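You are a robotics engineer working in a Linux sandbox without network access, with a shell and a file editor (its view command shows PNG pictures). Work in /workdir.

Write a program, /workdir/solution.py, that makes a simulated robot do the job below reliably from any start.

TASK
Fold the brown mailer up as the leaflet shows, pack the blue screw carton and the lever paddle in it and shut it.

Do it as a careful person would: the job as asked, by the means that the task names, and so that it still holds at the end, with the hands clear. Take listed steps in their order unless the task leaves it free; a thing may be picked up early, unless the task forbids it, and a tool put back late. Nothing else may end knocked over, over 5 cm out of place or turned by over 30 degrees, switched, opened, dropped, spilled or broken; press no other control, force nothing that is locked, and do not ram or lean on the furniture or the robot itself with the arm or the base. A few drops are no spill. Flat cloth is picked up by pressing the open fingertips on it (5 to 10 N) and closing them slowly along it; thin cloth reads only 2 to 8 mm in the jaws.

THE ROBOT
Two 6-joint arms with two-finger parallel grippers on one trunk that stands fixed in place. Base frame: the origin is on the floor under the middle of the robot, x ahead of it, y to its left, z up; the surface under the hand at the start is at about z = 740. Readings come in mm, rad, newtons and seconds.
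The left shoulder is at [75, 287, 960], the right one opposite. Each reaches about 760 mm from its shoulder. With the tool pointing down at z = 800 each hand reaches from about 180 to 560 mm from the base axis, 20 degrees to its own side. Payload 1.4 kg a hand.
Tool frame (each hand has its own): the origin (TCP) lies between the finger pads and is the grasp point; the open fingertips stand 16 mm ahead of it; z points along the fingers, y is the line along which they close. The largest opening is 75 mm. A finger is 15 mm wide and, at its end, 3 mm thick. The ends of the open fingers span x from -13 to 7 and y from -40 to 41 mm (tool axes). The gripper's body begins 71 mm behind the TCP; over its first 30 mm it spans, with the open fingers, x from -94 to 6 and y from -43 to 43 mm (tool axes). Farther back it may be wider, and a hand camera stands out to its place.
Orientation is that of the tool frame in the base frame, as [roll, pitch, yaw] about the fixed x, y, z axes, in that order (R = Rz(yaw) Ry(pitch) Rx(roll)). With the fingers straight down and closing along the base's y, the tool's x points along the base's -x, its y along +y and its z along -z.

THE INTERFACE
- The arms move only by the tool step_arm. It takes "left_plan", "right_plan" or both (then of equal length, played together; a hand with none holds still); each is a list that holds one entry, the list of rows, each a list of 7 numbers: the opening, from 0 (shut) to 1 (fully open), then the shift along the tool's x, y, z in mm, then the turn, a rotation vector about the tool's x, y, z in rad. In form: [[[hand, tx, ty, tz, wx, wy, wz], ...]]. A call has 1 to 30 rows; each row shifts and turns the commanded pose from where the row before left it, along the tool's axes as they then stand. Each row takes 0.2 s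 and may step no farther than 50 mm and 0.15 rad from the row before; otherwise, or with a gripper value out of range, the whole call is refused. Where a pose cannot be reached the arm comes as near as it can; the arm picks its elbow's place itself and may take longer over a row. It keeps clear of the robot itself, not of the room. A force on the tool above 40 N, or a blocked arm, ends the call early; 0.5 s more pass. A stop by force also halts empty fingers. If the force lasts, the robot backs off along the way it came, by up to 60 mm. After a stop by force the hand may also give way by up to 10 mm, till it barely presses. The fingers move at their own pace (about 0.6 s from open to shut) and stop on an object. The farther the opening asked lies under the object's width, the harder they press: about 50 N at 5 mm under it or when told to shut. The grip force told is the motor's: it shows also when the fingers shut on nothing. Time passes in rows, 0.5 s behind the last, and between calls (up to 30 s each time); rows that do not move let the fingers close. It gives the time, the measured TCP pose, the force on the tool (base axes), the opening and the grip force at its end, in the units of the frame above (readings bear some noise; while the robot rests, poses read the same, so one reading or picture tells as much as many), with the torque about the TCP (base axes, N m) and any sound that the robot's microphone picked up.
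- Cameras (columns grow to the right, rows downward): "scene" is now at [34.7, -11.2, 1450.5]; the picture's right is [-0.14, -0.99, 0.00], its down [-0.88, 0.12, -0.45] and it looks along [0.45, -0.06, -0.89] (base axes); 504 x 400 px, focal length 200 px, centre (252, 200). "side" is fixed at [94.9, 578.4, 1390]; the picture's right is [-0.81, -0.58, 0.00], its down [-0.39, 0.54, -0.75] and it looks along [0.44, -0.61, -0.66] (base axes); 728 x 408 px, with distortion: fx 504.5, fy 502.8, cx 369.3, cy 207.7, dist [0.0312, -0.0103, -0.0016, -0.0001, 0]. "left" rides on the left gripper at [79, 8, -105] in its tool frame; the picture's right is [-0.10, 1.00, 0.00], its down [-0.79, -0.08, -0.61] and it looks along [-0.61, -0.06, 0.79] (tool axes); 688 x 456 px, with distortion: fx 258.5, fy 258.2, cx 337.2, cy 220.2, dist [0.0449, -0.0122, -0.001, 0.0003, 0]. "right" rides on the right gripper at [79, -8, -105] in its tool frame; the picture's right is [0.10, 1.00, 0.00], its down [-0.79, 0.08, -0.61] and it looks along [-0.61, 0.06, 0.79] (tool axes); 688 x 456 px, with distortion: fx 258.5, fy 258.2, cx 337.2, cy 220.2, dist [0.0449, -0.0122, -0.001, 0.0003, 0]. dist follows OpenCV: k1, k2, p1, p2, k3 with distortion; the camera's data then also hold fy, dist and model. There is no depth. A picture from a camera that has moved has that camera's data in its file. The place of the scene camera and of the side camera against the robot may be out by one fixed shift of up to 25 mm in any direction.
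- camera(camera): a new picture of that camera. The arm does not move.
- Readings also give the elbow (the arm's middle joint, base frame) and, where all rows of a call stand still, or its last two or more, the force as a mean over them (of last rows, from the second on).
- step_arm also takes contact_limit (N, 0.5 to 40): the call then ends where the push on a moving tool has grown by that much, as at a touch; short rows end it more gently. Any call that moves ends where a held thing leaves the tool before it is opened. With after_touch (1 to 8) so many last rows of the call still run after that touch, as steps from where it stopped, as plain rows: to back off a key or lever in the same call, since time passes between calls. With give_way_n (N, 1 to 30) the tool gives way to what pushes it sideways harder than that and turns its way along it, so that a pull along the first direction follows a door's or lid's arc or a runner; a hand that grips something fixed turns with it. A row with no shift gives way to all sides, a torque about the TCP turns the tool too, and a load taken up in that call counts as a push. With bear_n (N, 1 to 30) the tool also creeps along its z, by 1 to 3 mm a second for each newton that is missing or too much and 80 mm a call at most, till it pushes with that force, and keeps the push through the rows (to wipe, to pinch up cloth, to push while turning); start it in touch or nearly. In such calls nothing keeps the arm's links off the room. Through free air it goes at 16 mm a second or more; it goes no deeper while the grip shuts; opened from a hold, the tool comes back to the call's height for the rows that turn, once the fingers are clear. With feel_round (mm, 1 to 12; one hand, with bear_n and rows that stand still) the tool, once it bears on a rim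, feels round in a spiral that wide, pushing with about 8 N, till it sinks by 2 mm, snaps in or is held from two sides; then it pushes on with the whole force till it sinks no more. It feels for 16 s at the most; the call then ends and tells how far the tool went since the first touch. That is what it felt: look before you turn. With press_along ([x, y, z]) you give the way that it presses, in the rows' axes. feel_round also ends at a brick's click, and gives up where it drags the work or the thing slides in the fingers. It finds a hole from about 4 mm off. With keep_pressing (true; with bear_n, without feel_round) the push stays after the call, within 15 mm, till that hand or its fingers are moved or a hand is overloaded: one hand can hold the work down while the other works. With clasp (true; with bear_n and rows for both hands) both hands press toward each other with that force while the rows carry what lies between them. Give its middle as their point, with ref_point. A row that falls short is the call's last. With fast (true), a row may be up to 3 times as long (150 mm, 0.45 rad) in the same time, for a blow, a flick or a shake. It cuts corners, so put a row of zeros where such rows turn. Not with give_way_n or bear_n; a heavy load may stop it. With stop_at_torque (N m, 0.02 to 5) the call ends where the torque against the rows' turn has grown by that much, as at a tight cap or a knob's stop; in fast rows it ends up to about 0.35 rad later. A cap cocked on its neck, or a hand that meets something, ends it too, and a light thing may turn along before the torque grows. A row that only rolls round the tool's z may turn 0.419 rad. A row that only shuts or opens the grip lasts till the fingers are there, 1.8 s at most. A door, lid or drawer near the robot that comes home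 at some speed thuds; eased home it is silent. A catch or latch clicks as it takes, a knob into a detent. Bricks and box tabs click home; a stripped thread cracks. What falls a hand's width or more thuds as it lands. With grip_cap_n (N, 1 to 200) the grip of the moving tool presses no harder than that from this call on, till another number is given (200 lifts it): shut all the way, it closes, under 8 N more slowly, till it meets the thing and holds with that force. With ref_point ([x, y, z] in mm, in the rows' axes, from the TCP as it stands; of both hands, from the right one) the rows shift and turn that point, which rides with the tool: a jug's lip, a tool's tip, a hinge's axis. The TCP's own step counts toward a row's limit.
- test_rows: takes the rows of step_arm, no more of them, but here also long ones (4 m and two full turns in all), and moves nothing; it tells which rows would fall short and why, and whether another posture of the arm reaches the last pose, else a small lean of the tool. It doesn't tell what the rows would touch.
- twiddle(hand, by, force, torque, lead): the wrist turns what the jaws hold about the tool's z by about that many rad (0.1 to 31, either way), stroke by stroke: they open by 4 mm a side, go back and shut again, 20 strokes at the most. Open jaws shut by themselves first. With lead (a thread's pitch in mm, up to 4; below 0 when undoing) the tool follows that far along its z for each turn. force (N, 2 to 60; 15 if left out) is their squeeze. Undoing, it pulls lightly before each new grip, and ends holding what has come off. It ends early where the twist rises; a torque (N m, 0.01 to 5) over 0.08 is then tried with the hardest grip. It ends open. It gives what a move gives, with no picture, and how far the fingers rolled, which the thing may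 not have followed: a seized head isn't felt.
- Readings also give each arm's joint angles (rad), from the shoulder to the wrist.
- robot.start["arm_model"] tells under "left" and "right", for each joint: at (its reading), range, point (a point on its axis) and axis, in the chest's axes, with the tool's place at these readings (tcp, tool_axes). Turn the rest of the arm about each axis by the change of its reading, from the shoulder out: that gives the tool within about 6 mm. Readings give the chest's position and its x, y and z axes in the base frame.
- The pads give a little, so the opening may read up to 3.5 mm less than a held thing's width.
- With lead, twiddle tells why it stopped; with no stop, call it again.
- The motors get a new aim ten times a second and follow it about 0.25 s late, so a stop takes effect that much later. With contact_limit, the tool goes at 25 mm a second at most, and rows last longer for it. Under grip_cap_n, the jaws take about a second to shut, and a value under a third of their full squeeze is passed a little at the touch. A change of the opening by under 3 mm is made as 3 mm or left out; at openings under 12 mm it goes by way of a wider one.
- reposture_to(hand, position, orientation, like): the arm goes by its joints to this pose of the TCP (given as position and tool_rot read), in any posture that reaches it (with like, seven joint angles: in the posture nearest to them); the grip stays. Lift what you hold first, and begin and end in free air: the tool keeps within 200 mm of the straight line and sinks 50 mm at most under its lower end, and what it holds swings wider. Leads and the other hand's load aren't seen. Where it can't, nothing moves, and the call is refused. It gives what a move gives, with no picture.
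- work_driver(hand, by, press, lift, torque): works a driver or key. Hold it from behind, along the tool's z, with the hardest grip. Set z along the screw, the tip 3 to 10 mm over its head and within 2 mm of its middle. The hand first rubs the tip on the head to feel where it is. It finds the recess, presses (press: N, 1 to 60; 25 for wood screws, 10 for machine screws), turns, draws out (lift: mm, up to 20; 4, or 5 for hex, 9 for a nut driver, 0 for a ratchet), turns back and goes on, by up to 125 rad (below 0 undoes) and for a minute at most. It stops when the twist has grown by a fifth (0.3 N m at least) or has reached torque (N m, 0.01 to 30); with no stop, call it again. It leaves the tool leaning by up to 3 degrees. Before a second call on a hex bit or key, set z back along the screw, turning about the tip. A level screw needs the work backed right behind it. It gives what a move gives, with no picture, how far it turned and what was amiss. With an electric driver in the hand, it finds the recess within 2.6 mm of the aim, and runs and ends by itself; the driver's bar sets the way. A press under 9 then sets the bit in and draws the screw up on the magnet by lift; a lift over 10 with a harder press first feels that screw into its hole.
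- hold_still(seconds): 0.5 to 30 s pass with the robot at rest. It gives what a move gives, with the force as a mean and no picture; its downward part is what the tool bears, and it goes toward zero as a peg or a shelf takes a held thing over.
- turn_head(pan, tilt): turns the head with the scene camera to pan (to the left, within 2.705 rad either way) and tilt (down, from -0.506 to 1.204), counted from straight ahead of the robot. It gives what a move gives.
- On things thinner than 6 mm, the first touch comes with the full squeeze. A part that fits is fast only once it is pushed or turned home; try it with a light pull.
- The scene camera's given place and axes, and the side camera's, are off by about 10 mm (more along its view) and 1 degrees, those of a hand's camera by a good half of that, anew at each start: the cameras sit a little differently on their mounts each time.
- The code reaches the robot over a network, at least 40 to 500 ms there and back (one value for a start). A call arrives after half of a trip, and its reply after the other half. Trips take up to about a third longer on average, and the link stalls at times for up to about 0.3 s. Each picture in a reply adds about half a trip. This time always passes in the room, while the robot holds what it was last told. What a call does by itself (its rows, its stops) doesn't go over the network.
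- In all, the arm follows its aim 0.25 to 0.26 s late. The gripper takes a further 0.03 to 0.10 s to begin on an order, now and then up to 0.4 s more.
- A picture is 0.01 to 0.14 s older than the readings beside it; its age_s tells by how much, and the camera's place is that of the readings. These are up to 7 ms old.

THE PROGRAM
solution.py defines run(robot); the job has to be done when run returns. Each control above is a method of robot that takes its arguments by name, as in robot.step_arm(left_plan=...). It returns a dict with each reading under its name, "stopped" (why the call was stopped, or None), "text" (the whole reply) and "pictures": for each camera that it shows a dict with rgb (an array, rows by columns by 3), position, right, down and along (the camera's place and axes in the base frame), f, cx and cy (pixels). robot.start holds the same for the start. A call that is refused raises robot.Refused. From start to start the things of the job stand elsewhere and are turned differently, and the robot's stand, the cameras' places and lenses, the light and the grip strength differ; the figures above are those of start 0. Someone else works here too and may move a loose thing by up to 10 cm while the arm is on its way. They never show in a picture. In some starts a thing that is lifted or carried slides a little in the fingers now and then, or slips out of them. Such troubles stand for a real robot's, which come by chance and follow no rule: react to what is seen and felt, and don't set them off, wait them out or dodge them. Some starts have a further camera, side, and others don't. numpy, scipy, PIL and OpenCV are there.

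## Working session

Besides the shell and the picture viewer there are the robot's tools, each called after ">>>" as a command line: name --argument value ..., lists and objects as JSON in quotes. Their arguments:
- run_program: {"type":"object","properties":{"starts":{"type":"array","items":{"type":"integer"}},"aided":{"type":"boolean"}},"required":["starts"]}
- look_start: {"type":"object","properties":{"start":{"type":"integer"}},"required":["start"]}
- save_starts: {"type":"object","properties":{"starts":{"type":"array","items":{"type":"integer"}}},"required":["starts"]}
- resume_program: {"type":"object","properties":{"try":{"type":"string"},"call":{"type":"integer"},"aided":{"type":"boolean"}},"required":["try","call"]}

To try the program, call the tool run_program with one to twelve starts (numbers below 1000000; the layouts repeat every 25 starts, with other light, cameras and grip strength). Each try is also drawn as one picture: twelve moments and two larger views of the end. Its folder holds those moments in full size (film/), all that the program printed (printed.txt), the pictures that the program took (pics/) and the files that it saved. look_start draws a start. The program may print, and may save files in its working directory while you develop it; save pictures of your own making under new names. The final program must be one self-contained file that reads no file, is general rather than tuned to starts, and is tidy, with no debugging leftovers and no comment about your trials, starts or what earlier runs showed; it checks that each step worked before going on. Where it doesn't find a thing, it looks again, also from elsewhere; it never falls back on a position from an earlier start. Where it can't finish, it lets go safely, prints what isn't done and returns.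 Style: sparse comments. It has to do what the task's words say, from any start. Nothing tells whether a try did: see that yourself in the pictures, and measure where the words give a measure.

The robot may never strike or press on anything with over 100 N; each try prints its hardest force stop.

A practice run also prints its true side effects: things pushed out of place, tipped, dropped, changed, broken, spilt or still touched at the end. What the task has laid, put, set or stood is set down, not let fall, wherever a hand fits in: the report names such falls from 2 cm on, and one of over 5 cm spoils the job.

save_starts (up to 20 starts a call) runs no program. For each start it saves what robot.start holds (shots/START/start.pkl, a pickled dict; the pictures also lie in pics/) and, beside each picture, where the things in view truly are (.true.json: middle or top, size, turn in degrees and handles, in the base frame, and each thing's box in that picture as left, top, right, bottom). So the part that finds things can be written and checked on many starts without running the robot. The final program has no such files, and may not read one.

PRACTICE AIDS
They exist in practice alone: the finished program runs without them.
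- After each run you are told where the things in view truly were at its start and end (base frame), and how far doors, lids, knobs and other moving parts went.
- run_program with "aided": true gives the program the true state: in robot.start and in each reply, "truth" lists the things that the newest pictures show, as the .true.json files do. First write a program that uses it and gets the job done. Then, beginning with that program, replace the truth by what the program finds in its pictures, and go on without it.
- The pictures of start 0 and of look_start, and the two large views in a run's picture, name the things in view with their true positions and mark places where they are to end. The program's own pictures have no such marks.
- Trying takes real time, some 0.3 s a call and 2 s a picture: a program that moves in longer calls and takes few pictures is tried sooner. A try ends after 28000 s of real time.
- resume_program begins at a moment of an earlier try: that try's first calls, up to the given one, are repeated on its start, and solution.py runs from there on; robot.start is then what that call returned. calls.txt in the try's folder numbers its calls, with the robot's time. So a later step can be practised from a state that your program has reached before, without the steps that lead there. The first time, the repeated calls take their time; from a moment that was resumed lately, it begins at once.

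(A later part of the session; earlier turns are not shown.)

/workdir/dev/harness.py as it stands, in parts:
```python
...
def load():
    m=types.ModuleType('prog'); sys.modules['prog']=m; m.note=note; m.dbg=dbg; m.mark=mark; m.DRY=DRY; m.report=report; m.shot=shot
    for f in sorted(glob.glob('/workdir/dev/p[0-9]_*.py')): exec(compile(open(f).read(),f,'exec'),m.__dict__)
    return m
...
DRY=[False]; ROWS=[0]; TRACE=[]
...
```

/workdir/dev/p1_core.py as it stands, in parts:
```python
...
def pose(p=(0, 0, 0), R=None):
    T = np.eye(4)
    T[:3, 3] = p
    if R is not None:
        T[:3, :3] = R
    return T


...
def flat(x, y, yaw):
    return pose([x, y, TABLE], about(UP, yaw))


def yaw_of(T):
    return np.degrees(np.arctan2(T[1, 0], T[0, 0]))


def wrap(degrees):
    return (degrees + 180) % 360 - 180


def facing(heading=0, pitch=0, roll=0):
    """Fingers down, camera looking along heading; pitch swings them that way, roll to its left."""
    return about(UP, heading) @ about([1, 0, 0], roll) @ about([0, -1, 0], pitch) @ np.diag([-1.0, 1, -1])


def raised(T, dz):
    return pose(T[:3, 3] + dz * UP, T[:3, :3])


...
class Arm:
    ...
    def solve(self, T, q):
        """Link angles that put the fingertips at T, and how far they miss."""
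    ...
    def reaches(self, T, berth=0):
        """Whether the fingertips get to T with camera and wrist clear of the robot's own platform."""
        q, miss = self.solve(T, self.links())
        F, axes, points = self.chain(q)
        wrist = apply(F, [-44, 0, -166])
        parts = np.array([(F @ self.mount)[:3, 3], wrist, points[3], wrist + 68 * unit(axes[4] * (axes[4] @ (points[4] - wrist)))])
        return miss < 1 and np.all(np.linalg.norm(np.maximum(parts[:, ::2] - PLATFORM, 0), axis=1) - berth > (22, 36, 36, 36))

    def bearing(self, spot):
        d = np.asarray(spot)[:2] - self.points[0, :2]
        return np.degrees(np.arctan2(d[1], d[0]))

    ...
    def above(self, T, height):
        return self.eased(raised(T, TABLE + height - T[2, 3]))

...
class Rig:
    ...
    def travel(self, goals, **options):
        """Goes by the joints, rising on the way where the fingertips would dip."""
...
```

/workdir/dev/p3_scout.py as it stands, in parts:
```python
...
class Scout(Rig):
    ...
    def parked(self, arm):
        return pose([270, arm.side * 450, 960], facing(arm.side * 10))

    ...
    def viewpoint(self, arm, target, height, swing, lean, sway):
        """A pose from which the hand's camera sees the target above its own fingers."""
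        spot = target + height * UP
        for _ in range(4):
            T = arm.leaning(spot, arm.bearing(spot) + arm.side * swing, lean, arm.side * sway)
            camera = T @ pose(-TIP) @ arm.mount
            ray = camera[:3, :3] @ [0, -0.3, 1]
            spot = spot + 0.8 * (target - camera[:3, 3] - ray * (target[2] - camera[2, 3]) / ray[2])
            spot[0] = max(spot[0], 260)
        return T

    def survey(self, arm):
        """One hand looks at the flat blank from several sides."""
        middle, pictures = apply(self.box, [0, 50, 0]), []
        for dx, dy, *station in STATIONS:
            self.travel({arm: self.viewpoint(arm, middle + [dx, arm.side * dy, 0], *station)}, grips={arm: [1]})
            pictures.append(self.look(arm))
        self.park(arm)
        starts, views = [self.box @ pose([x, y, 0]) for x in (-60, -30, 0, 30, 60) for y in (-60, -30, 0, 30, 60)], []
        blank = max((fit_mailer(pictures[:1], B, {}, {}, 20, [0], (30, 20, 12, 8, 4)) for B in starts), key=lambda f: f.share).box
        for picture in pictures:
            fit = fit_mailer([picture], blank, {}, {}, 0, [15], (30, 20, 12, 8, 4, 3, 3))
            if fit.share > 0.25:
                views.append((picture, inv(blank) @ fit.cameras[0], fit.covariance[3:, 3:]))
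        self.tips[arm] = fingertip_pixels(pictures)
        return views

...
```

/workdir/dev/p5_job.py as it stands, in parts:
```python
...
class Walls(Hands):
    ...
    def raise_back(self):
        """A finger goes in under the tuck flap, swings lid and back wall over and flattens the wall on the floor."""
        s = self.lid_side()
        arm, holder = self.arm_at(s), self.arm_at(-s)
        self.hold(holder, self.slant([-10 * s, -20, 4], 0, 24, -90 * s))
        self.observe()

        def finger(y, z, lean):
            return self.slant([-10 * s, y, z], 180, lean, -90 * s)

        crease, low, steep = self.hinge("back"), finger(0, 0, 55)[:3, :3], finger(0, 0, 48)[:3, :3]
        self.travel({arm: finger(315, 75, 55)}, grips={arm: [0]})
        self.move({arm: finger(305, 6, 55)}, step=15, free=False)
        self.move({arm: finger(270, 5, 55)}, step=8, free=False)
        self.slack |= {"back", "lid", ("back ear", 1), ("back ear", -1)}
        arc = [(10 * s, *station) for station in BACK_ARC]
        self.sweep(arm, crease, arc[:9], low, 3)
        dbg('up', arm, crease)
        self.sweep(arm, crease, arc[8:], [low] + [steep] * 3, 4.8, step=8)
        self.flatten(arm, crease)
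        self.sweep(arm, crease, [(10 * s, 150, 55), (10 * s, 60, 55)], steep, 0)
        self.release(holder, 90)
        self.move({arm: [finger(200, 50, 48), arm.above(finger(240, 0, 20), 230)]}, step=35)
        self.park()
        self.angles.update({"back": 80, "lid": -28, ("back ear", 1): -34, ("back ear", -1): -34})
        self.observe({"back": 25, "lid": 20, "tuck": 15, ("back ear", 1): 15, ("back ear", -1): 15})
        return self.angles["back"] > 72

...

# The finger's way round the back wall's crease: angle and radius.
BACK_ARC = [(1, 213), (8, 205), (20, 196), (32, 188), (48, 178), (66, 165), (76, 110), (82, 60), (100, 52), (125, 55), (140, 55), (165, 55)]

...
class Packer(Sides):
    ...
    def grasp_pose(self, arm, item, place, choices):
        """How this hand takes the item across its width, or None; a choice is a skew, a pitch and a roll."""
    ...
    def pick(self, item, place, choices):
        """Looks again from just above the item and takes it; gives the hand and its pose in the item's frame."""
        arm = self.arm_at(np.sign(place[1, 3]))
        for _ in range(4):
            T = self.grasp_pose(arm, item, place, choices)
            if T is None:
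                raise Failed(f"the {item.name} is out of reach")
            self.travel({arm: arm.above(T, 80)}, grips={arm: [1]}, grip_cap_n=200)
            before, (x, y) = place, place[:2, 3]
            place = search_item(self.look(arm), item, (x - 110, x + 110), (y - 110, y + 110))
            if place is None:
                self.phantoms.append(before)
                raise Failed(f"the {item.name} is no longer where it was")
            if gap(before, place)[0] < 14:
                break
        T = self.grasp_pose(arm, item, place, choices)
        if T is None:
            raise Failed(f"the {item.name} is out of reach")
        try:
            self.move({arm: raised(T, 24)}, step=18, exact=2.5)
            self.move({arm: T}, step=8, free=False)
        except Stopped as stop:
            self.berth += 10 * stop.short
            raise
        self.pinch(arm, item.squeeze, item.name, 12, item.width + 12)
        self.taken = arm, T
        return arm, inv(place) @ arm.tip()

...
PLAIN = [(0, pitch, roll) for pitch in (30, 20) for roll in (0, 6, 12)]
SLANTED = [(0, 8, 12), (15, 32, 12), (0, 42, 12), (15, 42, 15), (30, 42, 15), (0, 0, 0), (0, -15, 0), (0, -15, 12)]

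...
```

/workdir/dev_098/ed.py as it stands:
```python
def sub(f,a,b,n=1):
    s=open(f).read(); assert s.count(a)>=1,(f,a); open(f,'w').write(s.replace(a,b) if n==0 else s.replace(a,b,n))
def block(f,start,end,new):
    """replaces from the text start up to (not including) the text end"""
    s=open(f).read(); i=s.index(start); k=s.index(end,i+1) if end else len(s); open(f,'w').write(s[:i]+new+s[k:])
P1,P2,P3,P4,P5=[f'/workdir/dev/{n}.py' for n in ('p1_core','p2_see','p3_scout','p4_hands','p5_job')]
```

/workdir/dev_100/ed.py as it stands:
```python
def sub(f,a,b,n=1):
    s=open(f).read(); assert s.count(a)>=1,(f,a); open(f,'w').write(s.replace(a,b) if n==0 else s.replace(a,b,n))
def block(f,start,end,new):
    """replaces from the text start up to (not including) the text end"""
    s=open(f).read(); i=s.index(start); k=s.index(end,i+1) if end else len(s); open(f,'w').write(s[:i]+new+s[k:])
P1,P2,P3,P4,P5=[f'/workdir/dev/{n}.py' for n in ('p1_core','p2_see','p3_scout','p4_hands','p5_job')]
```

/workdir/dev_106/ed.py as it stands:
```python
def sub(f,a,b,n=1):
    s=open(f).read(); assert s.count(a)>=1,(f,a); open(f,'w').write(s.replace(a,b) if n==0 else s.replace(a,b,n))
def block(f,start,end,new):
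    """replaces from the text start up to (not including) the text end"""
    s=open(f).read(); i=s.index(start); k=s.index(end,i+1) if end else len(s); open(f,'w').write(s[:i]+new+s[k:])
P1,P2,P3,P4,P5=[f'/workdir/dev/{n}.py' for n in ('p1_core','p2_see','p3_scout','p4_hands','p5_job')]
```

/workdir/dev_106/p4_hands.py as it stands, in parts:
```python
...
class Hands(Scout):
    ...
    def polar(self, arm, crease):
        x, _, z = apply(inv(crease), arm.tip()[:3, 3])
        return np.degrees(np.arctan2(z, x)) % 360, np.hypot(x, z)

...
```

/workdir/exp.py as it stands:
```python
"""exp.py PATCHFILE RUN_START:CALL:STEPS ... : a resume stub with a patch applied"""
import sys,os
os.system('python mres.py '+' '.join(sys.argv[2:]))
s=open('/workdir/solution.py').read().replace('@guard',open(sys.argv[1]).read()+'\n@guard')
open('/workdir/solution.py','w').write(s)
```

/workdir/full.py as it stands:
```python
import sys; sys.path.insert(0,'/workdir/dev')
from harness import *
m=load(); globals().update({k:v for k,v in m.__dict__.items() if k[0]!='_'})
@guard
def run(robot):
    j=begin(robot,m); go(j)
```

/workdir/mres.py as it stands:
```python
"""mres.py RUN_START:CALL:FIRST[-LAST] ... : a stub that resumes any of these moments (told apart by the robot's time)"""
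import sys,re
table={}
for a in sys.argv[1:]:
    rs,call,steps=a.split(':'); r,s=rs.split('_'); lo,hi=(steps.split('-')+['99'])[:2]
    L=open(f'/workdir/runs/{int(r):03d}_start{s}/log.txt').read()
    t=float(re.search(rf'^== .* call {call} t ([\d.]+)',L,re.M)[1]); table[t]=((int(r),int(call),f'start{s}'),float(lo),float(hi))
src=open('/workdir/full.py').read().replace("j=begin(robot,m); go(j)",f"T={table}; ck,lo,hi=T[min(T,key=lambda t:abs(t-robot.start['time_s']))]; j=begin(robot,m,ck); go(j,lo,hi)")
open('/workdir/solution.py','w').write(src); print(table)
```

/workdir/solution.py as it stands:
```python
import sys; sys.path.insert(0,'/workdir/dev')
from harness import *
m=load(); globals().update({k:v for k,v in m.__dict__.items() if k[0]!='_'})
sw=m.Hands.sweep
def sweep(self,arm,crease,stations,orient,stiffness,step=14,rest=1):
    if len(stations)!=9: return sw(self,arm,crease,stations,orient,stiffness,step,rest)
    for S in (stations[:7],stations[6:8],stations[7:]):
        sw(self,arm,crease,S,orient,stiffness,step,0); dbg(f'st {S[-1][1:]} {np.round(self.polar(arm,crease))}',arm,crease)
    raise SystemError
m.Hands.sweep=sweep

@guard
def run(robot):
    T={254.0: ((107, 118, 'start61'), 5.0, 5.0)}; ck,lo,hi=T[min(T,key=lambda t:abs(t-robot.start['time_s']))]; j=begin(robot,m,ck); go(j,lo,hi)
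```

>>> resume_program --try "107_start61" --call 118 --aided true

```text
start 61: the program ran to its end; ended at 283 s after 13 calls; force stops 0; side effects: spares is still touched; spares lid is still touched; spares flap is still touched; picture: runs/109_start61/film.png
truly, at the start (base frame, mm): brown mailer middle [441.0, 52.0, 741.0], turned -54.0 degrees; blue screw carton middle [494.0, 451.0, 750.0], turned -24.0 degrees; brown mailer inside top [445.0, 55.0, 743.0], turned -54.0 degrees; lever paddle middle [436.0, -191.0, 748.0], turned -34.0 degrees; brown mailer front wall middle [370.0, 0.0, 741.0], turned to 0.0 degrees (shut 90.0, open 0.0); brown mailer left wall top middle [346.0, 183.0, 741.0], turned to -0.0 degrees (shut 90.0, open 0.0); brown mailer left inner wall middle [325.0, 211.0, 741.0], turned to -0.0 degrees (shut 90.0, open 0.0); brown mailer right front ear middle [439.0, -92.0, 741.0], turned to -0.0 degrees (shut 90.0, open 0.0); brown mailer left outer wall middle [367.0, 154.0, 741.0], turned to -0.0 degrees (shut 90.0, open 0.0); brown mailer left back ear middle [444.0, 197.0, 741.0], turned to 0.0 degrees (shut 90.0, open 0.0); brown mailer left front ear middle [303.0, 93.0, 741.0], turned to -0.0 degrees (shut 90.0, open 0.0); brown mailer right outer wall middle [516.0, -49.0, 741.0], turned to -0.0 degrees (shut 90.0, open 0.0); brown mailer left lid wing middle [521.0, 242.0, 741.0], turned to 0.0 degrees (shut 90.0, open 0.0); brown mailer right wall top middle [537.0, -78.0, 741.0], turned to 0.0 degrees (shut 90.0, open 0.0); brown mailer back wall middle [513.0, 105.0, 741.0], turned to -0.0 degrees (shut 90.0, open 0.0); brown mailer right inner wall middle [558.0, -106.0, 741.0], turned to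 0.0 degrees (shut 90.0, open 0.0)
truly, at the end (base frame, mm): brown mailer middle [381.0, -73.0, 741.0], turned -6.0 degrees; blue screw carton middle [494.0, 451.0, 750.0], turned -24.0 degrees; brown mailer inside top [382.0, -69.0, 743.0], turned -6.0 degrees; brown mailer lid middle [387.0, -22.0, 806.0], turned to 115.8 degrees (shut 90.0, open 0.0); brown mailer front wall middle [373.0, -151.0, 765.0], turned to 47.1 degrees (shut 90.0, open 0.0); brown mailer back wall middle [390.0, 6.0, 764.0], turned to 44.5 degrees (shut 90.0, open 0.0); brown mailer tuck flap middle [379.0, -92.0, 846.0], turned to -29.6 degrees (shut 90.0, open 0.0); brown mailer left lid wing middle [281.0, -11.0, 806.0], turned to 0.1 degrees (shut 90.0, open 0.0); brown mailer right lid wing middle [492.0, -34.0, 806.0], turned to 0.1 degrees (shut 90.0, open 0.0); brown mailer left front ear middle [258.0, -138.0, 764.0], turned to 0.0 degrees (shut 90.0, open 0.0); brown mailer left outer wall middle [256.0, -60.0, 741.0], turned to -0.1 degrees (shut 90.0, open 0.0); brown mailer left back ear middle [275.0, 17.0, 763.0], turned to 0.0 degrees (shut 90.0, open 0.0); brown mailer right back ear middle [504.0, -7.0, 763.0], turned to 0.0 degrees (shut 90.0, open 0.0); brown mailer right front ear middle [487.0, -163.0, 764.0], turned to 0.0 degrees (shut 90.0, open 0.0); brown mailer right outer wall middle [506.0, -87.0, 742.0], turned to 0.0 degrees (shut 90.0, open 0.0); brown mailer left wall top middle [220.0, -56.0, 741.0], turned to -0.0 degrees (shut 90.0, open 0.0)
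truly, parts that move: brown mailer front wall turns from 90 (shut) to 0 (open) degrees: 0 at the start, 0 to 47.1 on the way, 47.1 at the end; brown mailer left wall top turns from 90 (shut) to 0 (open) degrees: -0 at the start, -0 to -0 on the way, -0 at the end; brown mailer left inner wall turns from 90 (shut) to 0 (open) degrees: -0 at the start, -0 to -0 on the way, -0 at the end; brown mailer right front ear turns from 90 (shut) to 0 (open) degrees: -0 at the start, -0 to -0 on the way, 0 at the end; brown mailer left outer wall turns from 90 (shut) to 0 (open) degrees: -0 at the start, -0.1 to -0 on the way, -0.1 at the end; brown mailer left back ear turns from 90 (shut) to 0 (open) degrees: 0 at the start, 0 to 0 on the way, 0 at the end; brown mailer left front ear turns from 90 (shut) to 0 (open) degrees: -0 at the start, -0 to -0 on the way, 0 at the end; brown mailer right outer wall turns from 90 (shut) to 0 (open) degrees: -0 at the start, -0 to -0 on the way, 0 at the end
```

```bash
cd /workdir; d=$(ls -td runs/* | head -1); echo $d; cut -c1-150 $d/log.txt | head -7
```

```text
runs/109_start61
STEP 5
== raise the back wall call 118 t 254.0
#125 obs err [-1.2 -0.9] -0.4 moved [0.8 2.5] 0.2 share 70  | front=47 tuck flap=30
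#129 st (76, 110) [ 75. 110.] | box 1 1 0 | back=46 lid=63 | tip 28 10 106 off 1 0 -1 F -6 9 -6 o0 g41
#130 st (82, 60) [84. 71.] | box 1 1 0 | back=41 lid=107 tuck flap=15 | tip 8 7 71 off -1 -3 12 F -8 6 -10 o0 g42
#131 st (100, 52) [91. 64.] | box 1 1 0 | back=44 lid=116 tuck flap=-29 | tip -1 8 64 off 8 -2 13 F -15 -10 -12 o0 g41
Traceback (most recent call last):
```

```bash
cd /workdir; cat > /tmp/pa.py <<'E'
sw=m.Hands.sweep
ARC=[(1,213),(8,205),(20,200),(35,196),(55,192),(75,188),(100,183),(77,180),(74,120),(76,62),(100,52)]
def sweep(self,arm,crease,stations,orient,stiffness,step=14,rest=1):
    if len(stations)!=9: return sw(self,arm,crease,stations,orient,stiffness,step,rest)
    A=[(stations[0][0],*s) for s in ARC]
    for S in (A[:7],A[6:9],A[8:]):
        sw(self,arm,crease,S,orient,stiffness,step,0); dbg(f'st {S[-1][1:]} {np.round(self.polar(arm,crease))}',arm,crease)
m.Hands.sweep=sweep
E
python exp.py /tmp/pa.py 107_61:118:5-5
```

```text
{254.0: ((107, 118, 'start61'), 5.0, 5.0)}
```

>>> resume_program --try "107_start61" --call 118 --aided true

```text
start 61: the program ran to its end; ended at 311 s after 24 calls; force stops 0; side effects: none; picture: runs/110_start61/film.png
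truly, at the start (base frame, mm): brown mailer middle [441.0, 52.0, 741.0], turned -54.0 degrees; blue screw carton middle [494.0, 451.0, 750.0], turned -24.0 degrees; brown mailer inside top [445.0, 55.0, 743.0], turned -54.0 degrees; lever paddle middle [436.0, -191.0, 748.0], turned -34.0 degrees; brown mailer front wall middle [370.0, 0.0, 741.0], turned to 0.0 degrees (shut 90.0, open 0.0); brown mailer left wall top middle [346.0, 183.0, 741.0], turned to -0.0 degrees (shut 90.0, open 0.0); brown mailer left inner wall middle [325.0, 211.0, 741.0], turned to -0.0 degrees (shut 90.0, open 0.0); brown mailer right front ear middle [439.0, -92.0, 741.0], turned to -0.0 degrees (shut 90.0, open 0.0); brown mailer left outer wall middle [367.0, 154.0, 741.0], turned to -0.0 degrees (shut 90.0, open 0.0); brown mailer left back ear middle [444.0, 197.0, 741.0], turned to 0.0 degrees (shut 90.0, open 0.0); brown mailer left front ear middle [303.0, 93.0, 741.0], turned to -0.0 degrees (shut 90.0, open 0.0); brown mailer right outer wall middle [516.0, -49.0, 741.0], turned to -0.0 degrees (shut 90.0, open 0.0); brown mailer left lid wing middle [521.0, 242.0, 741.0], turned to 0.0 degrees (shut 90.0, open 0.0); brown mailer right wall top middle [537.0, -78.0, 741.0], turned to 0.0 degrees (shut 90.0, open 0.0); brown mailer back wall middle [513.0, 105.0, 741.0], turned to -0.0 degrees (shut 90.0, open 0.0); brown mailer right inner wall middle [558.0, -106.0, 741.0], turned to 0.0 degrees (shut 90.0, open 0.0)
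truly, at the end (base frame, mm): brown mailer middle [381.0, -73.0, 741.0], turned -6.0 degrees; blue screw carton middle [494.0, 451.0, 750.0], turned -24.0 degrees; brown mailer inside top [381.0, -69.0, 743.0], turned -6.0 degrees; lever paddle middle [408.0, -453.0, 748.0], turned 1.0 degrees; brown mailer front wall middle [373.0, -151.0, 765.0], turned to 47.1 degrees (shut 90.0, open 0.0); brown mailer left front ear middle [258.0, -138.0, 764.0], turned to 0.0 degrees (shut 90.0, open 0.0); brown mailer right front ear middle [487.0, -163.0, 764.0], turned to 0.0 degrees (shut 90.0, open 0.0); brown mailer tuck flap middle [394.0, 47.0, 930.0], turned to 21.9 degrees (shut 90.0, open 0.0); brown mailer left lid wing middle [285.0, 27.0, 854.0], turned to 0.1 degrees (shut 90.0, open 0.0)
truly, parts that move: brown mailer front wall turns from 90 (shut) to 0 (open) degrees: 0 at the start, 0 to 47.1 on the way, 47.1 at the end; brown mailer left wall top turns from 90 (shut) to 0 (open) degrees: -0 at the start, -0 to -0 on the way, -0 at the end; brown mailer left inner wall turns from 90 (shut) to 0 (open) degrees: -0 at the start, -0 to -0 on the way, -0 at the end; brown mailer right front ear turns from 90 (shut) to 0 (open) degrees: -0 at the start, -0 to -0 on the way, 0 at the end; brown mailer left outer wall turns from 90 (shut) to 0 (open) degrees: -0 at the start, -0.2 to -0 on the way, -0.2 at the end; brown mailer left back ear turns from 90 (shut) to 0 (open) degrees: 0 at the start, -45.6 to 0 on the way, -22.2 at the end; brown mailer left front ear turns from 90 (shut) to 0 (open) degrees: -0 at the start, -0 to -0 on the way, 0 at the end; brown mailer right outer wall turns from 90 (shut) to 0 (open) degrees: -0 at the start, -0 to -0 on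 the way, 0 at the end
```

```bash
cd /workdir; d=$(ls -td runs/* | head -1); echo $d; cut -c1-150 $d/log.txt | head -16
```

```text
runs/110_start61
STEP 5
== raise the back wall call 118 t 254.0
#125 obs err [-1.1 -0.9] -0.4 moved [0.8 2.5] 0.2 share 71  | front=47 tuck flap=30
#129 st (100, 183) [100. 187.] | box 1 1 0 | back=91 lid=10 tuck flap=35 | tip -34 10 184 off -2 0 4 F -7 -15 -1 o0 g41
#130 st (74, 120) [ 72. 119.] | box 1 1 0 | back=72 lid=4 tuck flap=31 | tip 36 10 113 off 3 0 -3 F -5 4 -6 o0 g42
#131 st (100, 52) [107.  64.] | box 1 1 0 | back=108 | tip -19 11 61 off -10 1 10 F -6 -13 -10 o0 g41
#131 up | box 1 1 0 |  | tip -19 11 61 off -10 1 10 F -6 -13 -10 o0 g41
#133 flatten [147.  55.] | box 1 1 0 | back=148 Lbe=-29 lid=-43 Rbe=-29 tuck flap=11 | tip -46 10 30 off -1 -0 -1 F -7 3 -12 o0 g41
#134 flatten [148.  55.] | box 1 1 0 |  | tip -47 11 29 off -0 1 -1 F -9 1 -18 o0 g42
#135 flatten [149.  55.] | box 1 1 0 | Lbe=-32 Rbe=-32 | tip -47 11 28 off 0 -0 -1 F -9 1 -18 o0 g41
#136 flatten [150.  55.] | box 1 1 0 | back=149 Lbe=-37 lid=-45 Rbe=-37 | tip -48 11 28 off -1 0 -1 F -9 1 -18 o0 g41
#137 flatten [152.  55.] | box 1 1 0 | back=152 Lbe=-46 lid=-48 Rbe=-46 | tip -48 11 26 off -1 0 -2 F -8 2 -17 o0 g41
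#142 obs err [-1.6 -1.4] -0.3 moved [-0.5 -0.6] 0.2 share 81 back:84/84 lid:-22/-24 tuck flap:21/22 Rbe:-36/-22 Lbe:-24/-22 | back=84 Lbe=-22 lid=-24 
END 5@310 84 -24
== end call 142 t 309.6
real s 51.5 {'step_arm': array([22., 49., 56.]), 'camera': array([2., 1., 0.])}
```

```bash
cd /workdir/dev; python - <<'E'
from ed import *
sub(P5,'''# The finger's way round the back wall's crease: angle and radius.
BACK_ARC = [(1, 213), (8, 205), (20, 196), (32, 188), (48, 178), (66, 165), (76, 110), (82, 60), (100, 52), (125, 55), (140, 55), (165, 55)]''','''# The finger's way round the back wall's crease: angle and radius. It eases off before it slides inward, or the lid would buckle.
BACK_RISE = [(1, 213), (8, 205), (20, 200), (35, 196), (55, 192), (75, 188), (100, 183), (77, 180), (74, 120), (77, 58), (100, 50)]
BACK_OVER = [(100, 50), (125, 55), (140, 55), (165, 55)]''')
sub(P5,'''        arc = [(10 * s, *station) for station in BACK_ARC]
        self.sweep(arm, crease, arc[:9], low, 3)''','''        self.sweep(arm, crease, [(10 * s, *station) for station in BACK_RISE], low, 3)''')
sub(P5,"self.sweep(arm, crease, arc[8:], [low]","self.sweep(arm, crease, [(10 * s, *station) for station in BACK_OVER], [low]")
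sub(P3,"max(spot[0], 260)","max(spot[0], 280)")
sub(P3,'''            self.travel({arm: self.viewpoint(arm, middle + [dx, arm.side * dy, 0], *station)}, grips={arm: [1]})
            pictures''','''            with suppress(Failed):  # a picture from wherever the hand has got to serves as well
                self.travel({arm: self.viewpoint(arm, middle + [dx, arm.side * dy, 0], *station)}, grips={arm: [1]})
            pictures''')
E
cd ..; cat > /tmp/t2.py <<'E'
import sys,json,glob,pickle,itertools; sys.path.insert(0,'dev')
from harness import *
from multiprocessing import Pool
m=load(); DRY[0]=True
class R: pass
S=pickle.load(open('shots/0/start.pkl','rb')); r=R(); r.start=S; j=m.Job(r)
arm=j.right; P=j.parked(arm); arm.q=arm.solve(P,arm.q)[0]; arm.aim=arm.q.copy()
C=[(sk,p,ro,sh) for sk in (0,15,30) for p in (-25,-15,-8,0,8) for ro in (0,12) for sh in (0,24)]
cases=[(x,y,yaw) for x in (225,245,265) for y in (-180,-300,-420) for yaw in range(0,180,15)]
def f(c):
    pl=m.flat(*c); out=[]
    for sk,p,ro,sh in C:
        ok=False
        for flip in (0,180):
            toward=np.sign(m.wrap(arm.bearing(pl[:3,3])-m.yaw_of(pl)-flip))
            T=pl@m.pose([sh*np.sign(pl[0,0]),0,5+.3*ro],m.facing(flip+toward*sk,p,toward*ro))
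            ok=ok or (arm.reaches(T,18) and arm.reaches(m.raised(T,25),18))
        out.append(ok)
    return out
with Pool(8) as p: A=np.array(p.map(f,cases))
for x in (225,245,265):
    I=[i for i,c in enumerate(cases) if c[0]==x]; print(x,A[I].any(1).mean(),A[I][:,[c[3]==0 for c in C]].any(1).mean(),[cases[i] for i in I if not A[i].any()])
left=np.ones(len(cases),bool)
for _ in range(7):
    k=A[left].sum(0).argmax(); print(C[k],A[left,k].sum()); left&=~A[:,k]
E
nproc; time python /tmp/t2.py
```

```text
2
225 1.0 0.9444444444444444 []
245 1.0 1.0 []
265 1.0 1.0 []
(0, -25, 0, 24) 108
(0, -25, 0, 0) 0
(0, -25, 0, 0) 0
(0, -25, 0, 0) 0
(0, -25, 0, 0) 0
(0, -25, 0, 0) 0
(0, -25, 0, 0) 0
real	0m21.225s
user	0m40.796s
sys	0m0.107s
```

```bash
cd /workdir/dev; python - <<'E'
from ed import *
sub(P5,"(0, 0, 0), (0, -15, 0), (0, -15, 12)]","(0, 0, 0), (0, -14, 0), (0, -25, 0), (0, -34, 0), (20, -30, 0)]")
sub(P5,"            self.travel({arm: arm.above(T, 80)}, grips={arm: [1]}, grip_cap_n=200)\n            before, (x, y)","            in_view = T @ pose([-110 * max(0, T[2, 0]), 0, 0])\n            self.travel({arm: arm.above(in_view, 80)}, grips={arm: [1]}, grip_cap_n=200)\n            before, (x, y)")
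E
cd ..; cat > /tmp/t2.py <<'E'
import sys,json,glob,pickle,itertools; sys.path.insert(0,'dev')
from harness import *
from multiprocessing import Pool
m=load(); DRY[0]=True
class R: pass
S=pickle.load(open('shots/0/start.pkl','rb')); r=R(); r.start=S; j=m.Job(r)
arm=j.right; P=j.parked(arm); arm.q=arm.solve(P,arm.q)[0]; arm.aim=arm.q.copy()
cases=[(x,y,yaw) for x in (210,230,255) for y in (-120,-240,-360,-500) for yaw in range(0,360,25)]
def f(c):
    T=j.grasp_pose(arm,m.PADDLE,m.flat(*c),m.PLAIN+m.SLANTED)
    if T is None: return 0
    try: arm.above(T@m.pose([-110*max(0,T[2,0]),0,0]),80)
    except m.Failed: return -1
    return 1
with Pool(2) as p: A=np.array(p.map(f,cases))
print([(c,a) for c,a in zip(cases,A) if a<1],len(cases))
E
time python /tmp/t2.py; python dry.py -q 9 19 20 | tail -12; python mres.py 107_59:71:0.2-1
```

```text
[((210, -120, 175), np.int64(0)), ((210, -120, 200), np.int64(0)), ((210, -120, 225), np.int64(0)), ((210, -240, 150), np.int64(0)), ((210, -240, 175), np.int64(0)), ((210, -240, 200), np.int64(0)), ((210, -240, 225), np.int64(0)), ((210, -360, 125), np.int64(0)), ((210, -360, 150), np.int64(0)), ((210, -360, 175), np.int64(0)), ((210, -360, 200), np.int64(0)), ((210, -360, 225), np.int64(0)), ((210, -500, 125), np.int64(0)), ((210, -500, 150), np.int64(0)), ((210, -500, 175), np.int64(0))] 180
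layout 9 edge 188.0 [405.0, -69.0] -92.0
   front lift right -1 0 25 (32, 42, 40, 38)
layout 19 edge 191.0 [338.0, -75.0] 23.0
   shove right [144.  86.   0.] [ 478.9 -186.8  740. ] [498.6 -15.9 740. ] [ 0.3  0.1 -0.9] -> [333.4  13.2] 49.2
   front lift left 1 0 25 (32, 42, 40, 38)
layout 20 edge 194.0 [371.0, 19.0] -31.0
   front lift right -1 0 25 (32, 42, 40, 38)
{113.3: ((107, 71, 'start59'), 0.2, 1.0)}
real	0m11.576s
user	0m22.457s
sys	0m0.091s
```

```bash
cd /workdir; cp full.py solution.py
```

```text
(no output)
```

>>> run_program --starts '[59,69,61,70,71,73,74,75,76,77,78,79]' --aided true

```text
start 59: the program ran to its end; ended at 865 s after 480 calls; force stops 1, the hardest at 40 N; side effects: none; picture: runs/111_start59/film.png
truly, at the start (base frame, mm): brown mailer middle [405.0, -69.0, 741.0], turned 178.0 degrees; blue screw carton middle [424.0, 200.0, 750.0], turned -14.0 degrees; brown mailer inside top [405.0, -73.0, 743.0], turned 178.0 degrees; lever paddle middle [269.0, -423.0, 748.0], turned -164.0 degrees; brown mailer lid middle [399.0, -245.0, 741.0], turned to -0.0 degrees (shut 90.0, open 0.0); brown mailer right lid wing middle [293.0, -242.0, 741.0], turned to 0.0 degrees (shut 90.0, open 0.0); brown mailer tuck flap middle [396.0, -329.0, 741.0], turned to -0.0 degrees (shut 90.0, open 0.0); brown mailer back wall middle [402.0, -158.0, 741.0], turned to -0.0 degrees (shut 90.0, open 0.0); brown mailer right back ear middle [287.0, -153.0, 741.0], turned to 0.0 degrees (shut 90.0, open 0.0); brown mailer left lid wing middle [505.0, -249.0, 741.0], turned to 0.0 degrees (shut 90.0, open 0.0); brown mailer left back ear middle [517.0, -160.0, 741.0], turned to 0.0 degrees (shut 90.0, open 0.0); brown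 mailer right outer wall middle [279.0, -65.0, 741.0], turned to -0.0 degrees (shut 90.0, open 0.0); brown mailer right wall top middle [243.0, -63.0, 741.0], turned to -0.0 degrees (shut 90.0, open 0.0); brown mailer right inner wall middle [208.0, -62.0, 741.0], turned to -0.0 degrees (shut 90.0, open 0.0); brown mailer left outer wall middle [531.0, -73.0, 741.0], turned to -0.0 degrees (shut 90.0, open 0.0); brown mailer left wall top middle [567.0, -74.0, 741.0], turned to 0.0 degrees (shut 90.0, open 0.0)
truly, at the end (base frame, mm): brown mailer middle [488.0, -14.0, 741.0], turned -83.0 degrees; blue screw carton middle [482.0, 21.0, 753.0], turned 7.0 degrees; lever paddle middle [501.0, -49.0, 751.0], turned -175.0 degrees; brown mailer right front ear middle [467.0, -108.0, 773.0], turned to 89.5 degrees (shut 90.0, open 0.0); brown mailer right wall top middle [498.0, -104.0, 807.0], turned to 88.4 degrees (shut 90.0, open 0.0)
truly, parts that move: brown mailer lid turns from 90 (shut) to 0 (open) degrees: -0 at the start, -43 to 91.5 on the way, 91.5 at the end; brown mailer right lid wing turns from 90 (shut) to 0 (open) degrees: 0 at the start, -0.1 to 172 on the way, 103.1 at the end; brown mailer tuck flap turns from 90 (shut) to 0 (open) degrees: -0 at the start, -0 to 121.1 on the way, 88.1 at the end; brown mailer back wall turns from 90 (shut) to 0 (open) degrees: -0 at the start, -0 to 147.7 on the way, 90.9 at the end; brown mailer right back ear turns from 90 (shut) to 0 (open) degrees: 0 at the start, -30.4 to 171.8 on the way, 89.5 at the end; brown mailer left lid wing turns from 90 (shut) to 0 (open) degrees: 0 at the start, -1.5 to 172 on the way, 103.2 at the end; brown mailer left back ear turns from 90 (shut) to 0 (open) degrees: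 0 at the start, -30.4 to 171.1 on the way, 89.5 at the end; brown mailer right outer wall turns from 90 (shut) to 0 (open) degrees: -0 at the start, -0.1 to 90.4 on the way, 89.6 at the end

start 69: the program ran to its end; ended at 999 s after 532 calls; force stops 2, the hardest at 40 N; side effects: none; picture: runs/111_start69/film.png
truly, at the start (base frame, mm): brown mailer middle [338.0, -75.0, 741.0], turned -67.0 degrees; blue screw carton middle [257.0, 211.0, 750.0], turned -113.0 degrees; brown mailer inside top [342.0, -73.0, 743.0], turned -67.0 degrees; lever paddle middle [513.0, -335.0, 748.0], turned -167.0 degrees; brown mailer left outer wall middle [288.0, 41.0, 741.0], turned to -0.0 degrees (shut 90.0, open 0.0); brown mailer left wall top middle [274.0, 74.0, 741.0], turned to 0.0 degrees (shut 90.0, open 0.0); brown mailer left inner wall middle [260.0, 106.0, 741.0], turned to 0.0 degrees (shut 90.0, open 0.0); brown mailer left front ear middle [212.0, -4.0, 741.0], turned to -0.0 degrees (shut 90.0, open 0.0); brown mailer left back ear middle [373.0, 66.0, 741.0], turned to 0.0 degrees (shut 90.0, open 0.0); brown mailer front wall middle [257.0, -110.0, 741.0], turned to 0.0 degrees (shut 90.0, open 0.0); brown mailer back wall middle [420.0, -39.0, 741.0], turned to -0.0 degrees (shut 90.0, open 0.0); brown mailer left lid wing middle [458.0, 93.0, 741.0], turned to 0.0 degrees (shut 90.0, open 0.0); brown mailer lid middle [500.0, -4.0, 741.0], turned to -0.0 degrees (shut 90.0, open 0.0); brown mailer right front ear middle [304.0, -215.0, 741.0], turned to -0.0 degrees (shut 90.0, open 0.0); brown mailer right outer wall middle [388.0, -190.0, 741.0], turned to -0.0 degrees (shut 90.0, open 0.0); brown mailer right back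 ear middle [464.0, -145.0, 741.0], turned to 0.0 degrees (shut 90.0, open 0.0)
truly, at the end (base frame, mm): brown mailer middle [482.0, -11.0, 741.0], turned -84.0 degrees; blue screw carton middle [478.0, 24.0, 753.0], turned -174.0 degrees; brown mailer inside top [486.0, -10.0, 743.0], turned -84.0 degrees; lever paddle middle [489.0, -49.0, 751.0], turned -177.0 degrees; brown mailer right wall top middle [492.0, -100.0, 807.0], turned to 84.3 degrees (shut 90.0, open 0.0)
truly, parts that move: brown mailer left outer wall turns from 90 (shut) to 0 (open) degrees: -0 at the start, -0.4 to 90.5 on the way, 89.6 at the end; brown mailer left wall top turns from 90 (shut) to 0 (open) degrees: 0 at the start, -0.3 to 98.9 on the way, 86.9 at the end; brown mailer left inner wall turns from 90 (shut) to 0 (open) degrees: 0 at the start, -0.2 to 111.1 on the way, 92.5 at the end; brown mailer left front ear turns from 90 (shut) to 0 (open) degrees: -0 at the start, -68.7 to 152.5 on the way, 89.5 at the end; brown mailer left back ear turns from 90 (shut) to 0 (open) degrees: 0 at the start, -33.3 to 171.8 on the way, 89.5 at the end; brown mailer front wall turns from 90 (shut) to 0 (open) degrees: 0 at the start, 0 to 158.2 on the way, 89.3 at the end; brown mailer back wall turns from 90 (shut) to 0 (open) degrees: -0 at the start, -0.1 to 148.4 on the way, 90.9 at the end; brown mailer left lid wing turns from 90 (shut) to 0 (open) degrees: 0 at the start, -0.7 to 172 on the way, 103.2 at the end

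start 61: the program ran to its end; ended at 1087 s after 483 calls; force stops 1, the hardest at 40 N; side effects: none; picture: runs/111_start61/film.png
truly, at the start (base frame, mm): brown mailer middle [441.0, 52.0, 741.0], turned -54.0 degrees; blue screw carton middle [494.0, 451.0, 750.0], turned -24.0 degrees; brown mailer inside top [445.0, 55.0, 743.0], turned -54.0 degrees; lever paddle middle [436.0, -191.0, 748.0], turned -34.0 degrees; brown mailer front wall middle [370.0, 0.0, 741.0], turned to 0.0 degrees (shut 90.0, open 0.0); brown mailer left wall top middle [346.0, 183.0, 741.0], turned to -0.0 degrees (shut 90.0, open 0.0); brown mailer left inner wall middle [325.0, 211.0, 741.0], turned to -0.0 degrees (shut 90.0, open 0.0); brown mailer right front ear middle [439.0, -92.0, 741.0], turned to -0.0 degrees (shut 90.0, open 0.0); brown mailer left outer wall middle [367.0, 154.0, 741.0], turned to -0.0 degrees (shut 90.0, open 0.0); brown mailer left back ear middle [444.0, 197.0, 741.0], turned to 0.0 degrees (shut 90.0, open 0.0); brown mailer left front ear middle [303.0, 93.0, 741.0], turned to -0.0 degrees (shut 90.0, open 0.0); brown mailer right outer wall middle [516.0, -49.0, 741.0], turned to -0.0 degrees (shut 90.0, open 0.0); brown mailer left lid wing middle [521.0, 242.0, 741.0], turned to 0.0 degrees (shut 90.0, open 0.0); brown mailer right wall top middle [537.0, -78.0, 741.0], turned to 0.0 degrees (shut 90.0, open 0.0); brown mailer back wall middle [513.0, 105.0, 741.0], turned to -0.0 degrees (shut 90.0, open 0.0); brown mailer right inner wall middle [558.0, -106.0, 741.0], turned to 0.0 degrees (shut 90.0, open 0.0)
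truly, at the end (base frame, mm): brown mailer middle [482.0, -15.0, 741.0], turned -87.0 degrees; blue screw carton middle [481.0, 19.0, 753.0], turned 3.0 degrees; brown mailer inside top [486.0, -15.0, 743.0], turned -87.0 degrees; lever paddle middle [486.0, -53.0, 751.0], turned -6.0 degrees; brown mailer right front ear middle [454.0, -107.0, 773.0], turned to 89.5 degrees (shut 90.0, open 0.0); brown mailer right wall top middle [486.0, -106.0, 806.0], turned to 91.9 degrees (shut 90.0, open 0.0); brown mailer right outer wall middle [486.0, -109.0, 774.0], turned to 89.6 degrees (shut 90.0, open 0.0)
truly, parts that move: brown mailer front wall turns from 90 (shut) to 0 (open) degrees: 0 at the start, 0 to 158 on the way, 89.3 at the end; brown mailer left wall top turns from 90 (shut) to 0 (open) degrees: -0 at the start, -0 to 99.2 on the way, 88.4 at the end; brown mailer left inner wall turns from 90 (shut) to 0 (open) degrees: -0 at the start, -0 to 109.9 on the way, 91 at the end; brown mailer right front ear turns from 90 (shut) to 0 (open) degrees: -0 at the start, -61.5 to 155.1 on the way, 89.5 at the end; brown mailer left outer wall turns from 90 (shut) to 0 (open) degrees: -0 at the start, -0.3 to 90.5 on the way, 89.6 at the end; brown mailer left back ear turns from 90 (shut) to 0 (open) degrees: 0 at the start, -44 to 172 on the way, 89.5 at the end; brown mailer left front ear turns from 90 (shut) to 0 (open) degrees: -0 at the start, -68.2 to 155.2 on the way, 89.5 at the end; brown mailer right outer wall turns from 90 (shut) to 0 (open) degrees: -0 at the start, -0.1 to 90.4 on the way, 89.6 at the end

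start 70: the program ran to its end; ended at 992 s after 499 calls; force stops 0; side effects: none; picture: runs/111_start70/film.png
truly, at the start (base frame, mm): brown mailer middle [371.0, 19.0, 741.0], turned -121.0 degrees; blue screw carton middle [306.0, 284.0, 750.0], turned -162.0 degrees; brown mailer inside top [374.0, 17.0, 743.0], turned -121.0 degrees; lever paddle middle [279.0, -282.0, 748.0], turned 33.0 degrees; brown mailer right outer wall middle [306.0, -89.0, 741.0], turned to -0.0 degrees (shut 90.0, open 0.0); brown mailer right wall top middle [287.0, -120.0, 741.0], turned to 0.0 degrees (shut 90.0, open 0.0); brown mailer left front ear middle [355.0, 162.0, 741.0], turned to -0.0 degrees (shut 90.0, open 0.0); brown mailer right inner wall middle [269.0, -150.0, 741.0], turned to 0.0 degrees (shut 90.0, open 0.0); brown mailer front wall middle [295.0, 65.0, 741.0], turned to 0.0 degrees (shut 90.0, open 0.0); brown mailer right back ear middle [386.0, -125.0, 741.0], turned to 0.0 degrees (shut 90.0, open 0.0); brown mailer right front ear middle [236.0, -34.0, 741.0], turned to -0.0 degrees (shut 90.0, open 0.0); brown mailer left outer wall middle [436.0, 127.0, 741.0], turned to -0.0 degrees (shut 90.0, open 0.0); brown mailer left wall top middle [455.0, 157.0, 741.0], turned to 0.0 degrees (shut 90.0, open 0.0); brown mailer back wall middle [447.0, -27.0, 741.0], turned to -0.0 degrees (shut 90.0, open 0.0); brown mailer right lid wing middle [467.0, -163.0, 741.0], turned to 0.0 degrees (shut 90.0, open 0.0); brown mailer left inner wall middle [473.0, 187.0, 741.0], turned to 0.0 degrees (shut 90.0, open 0.0)
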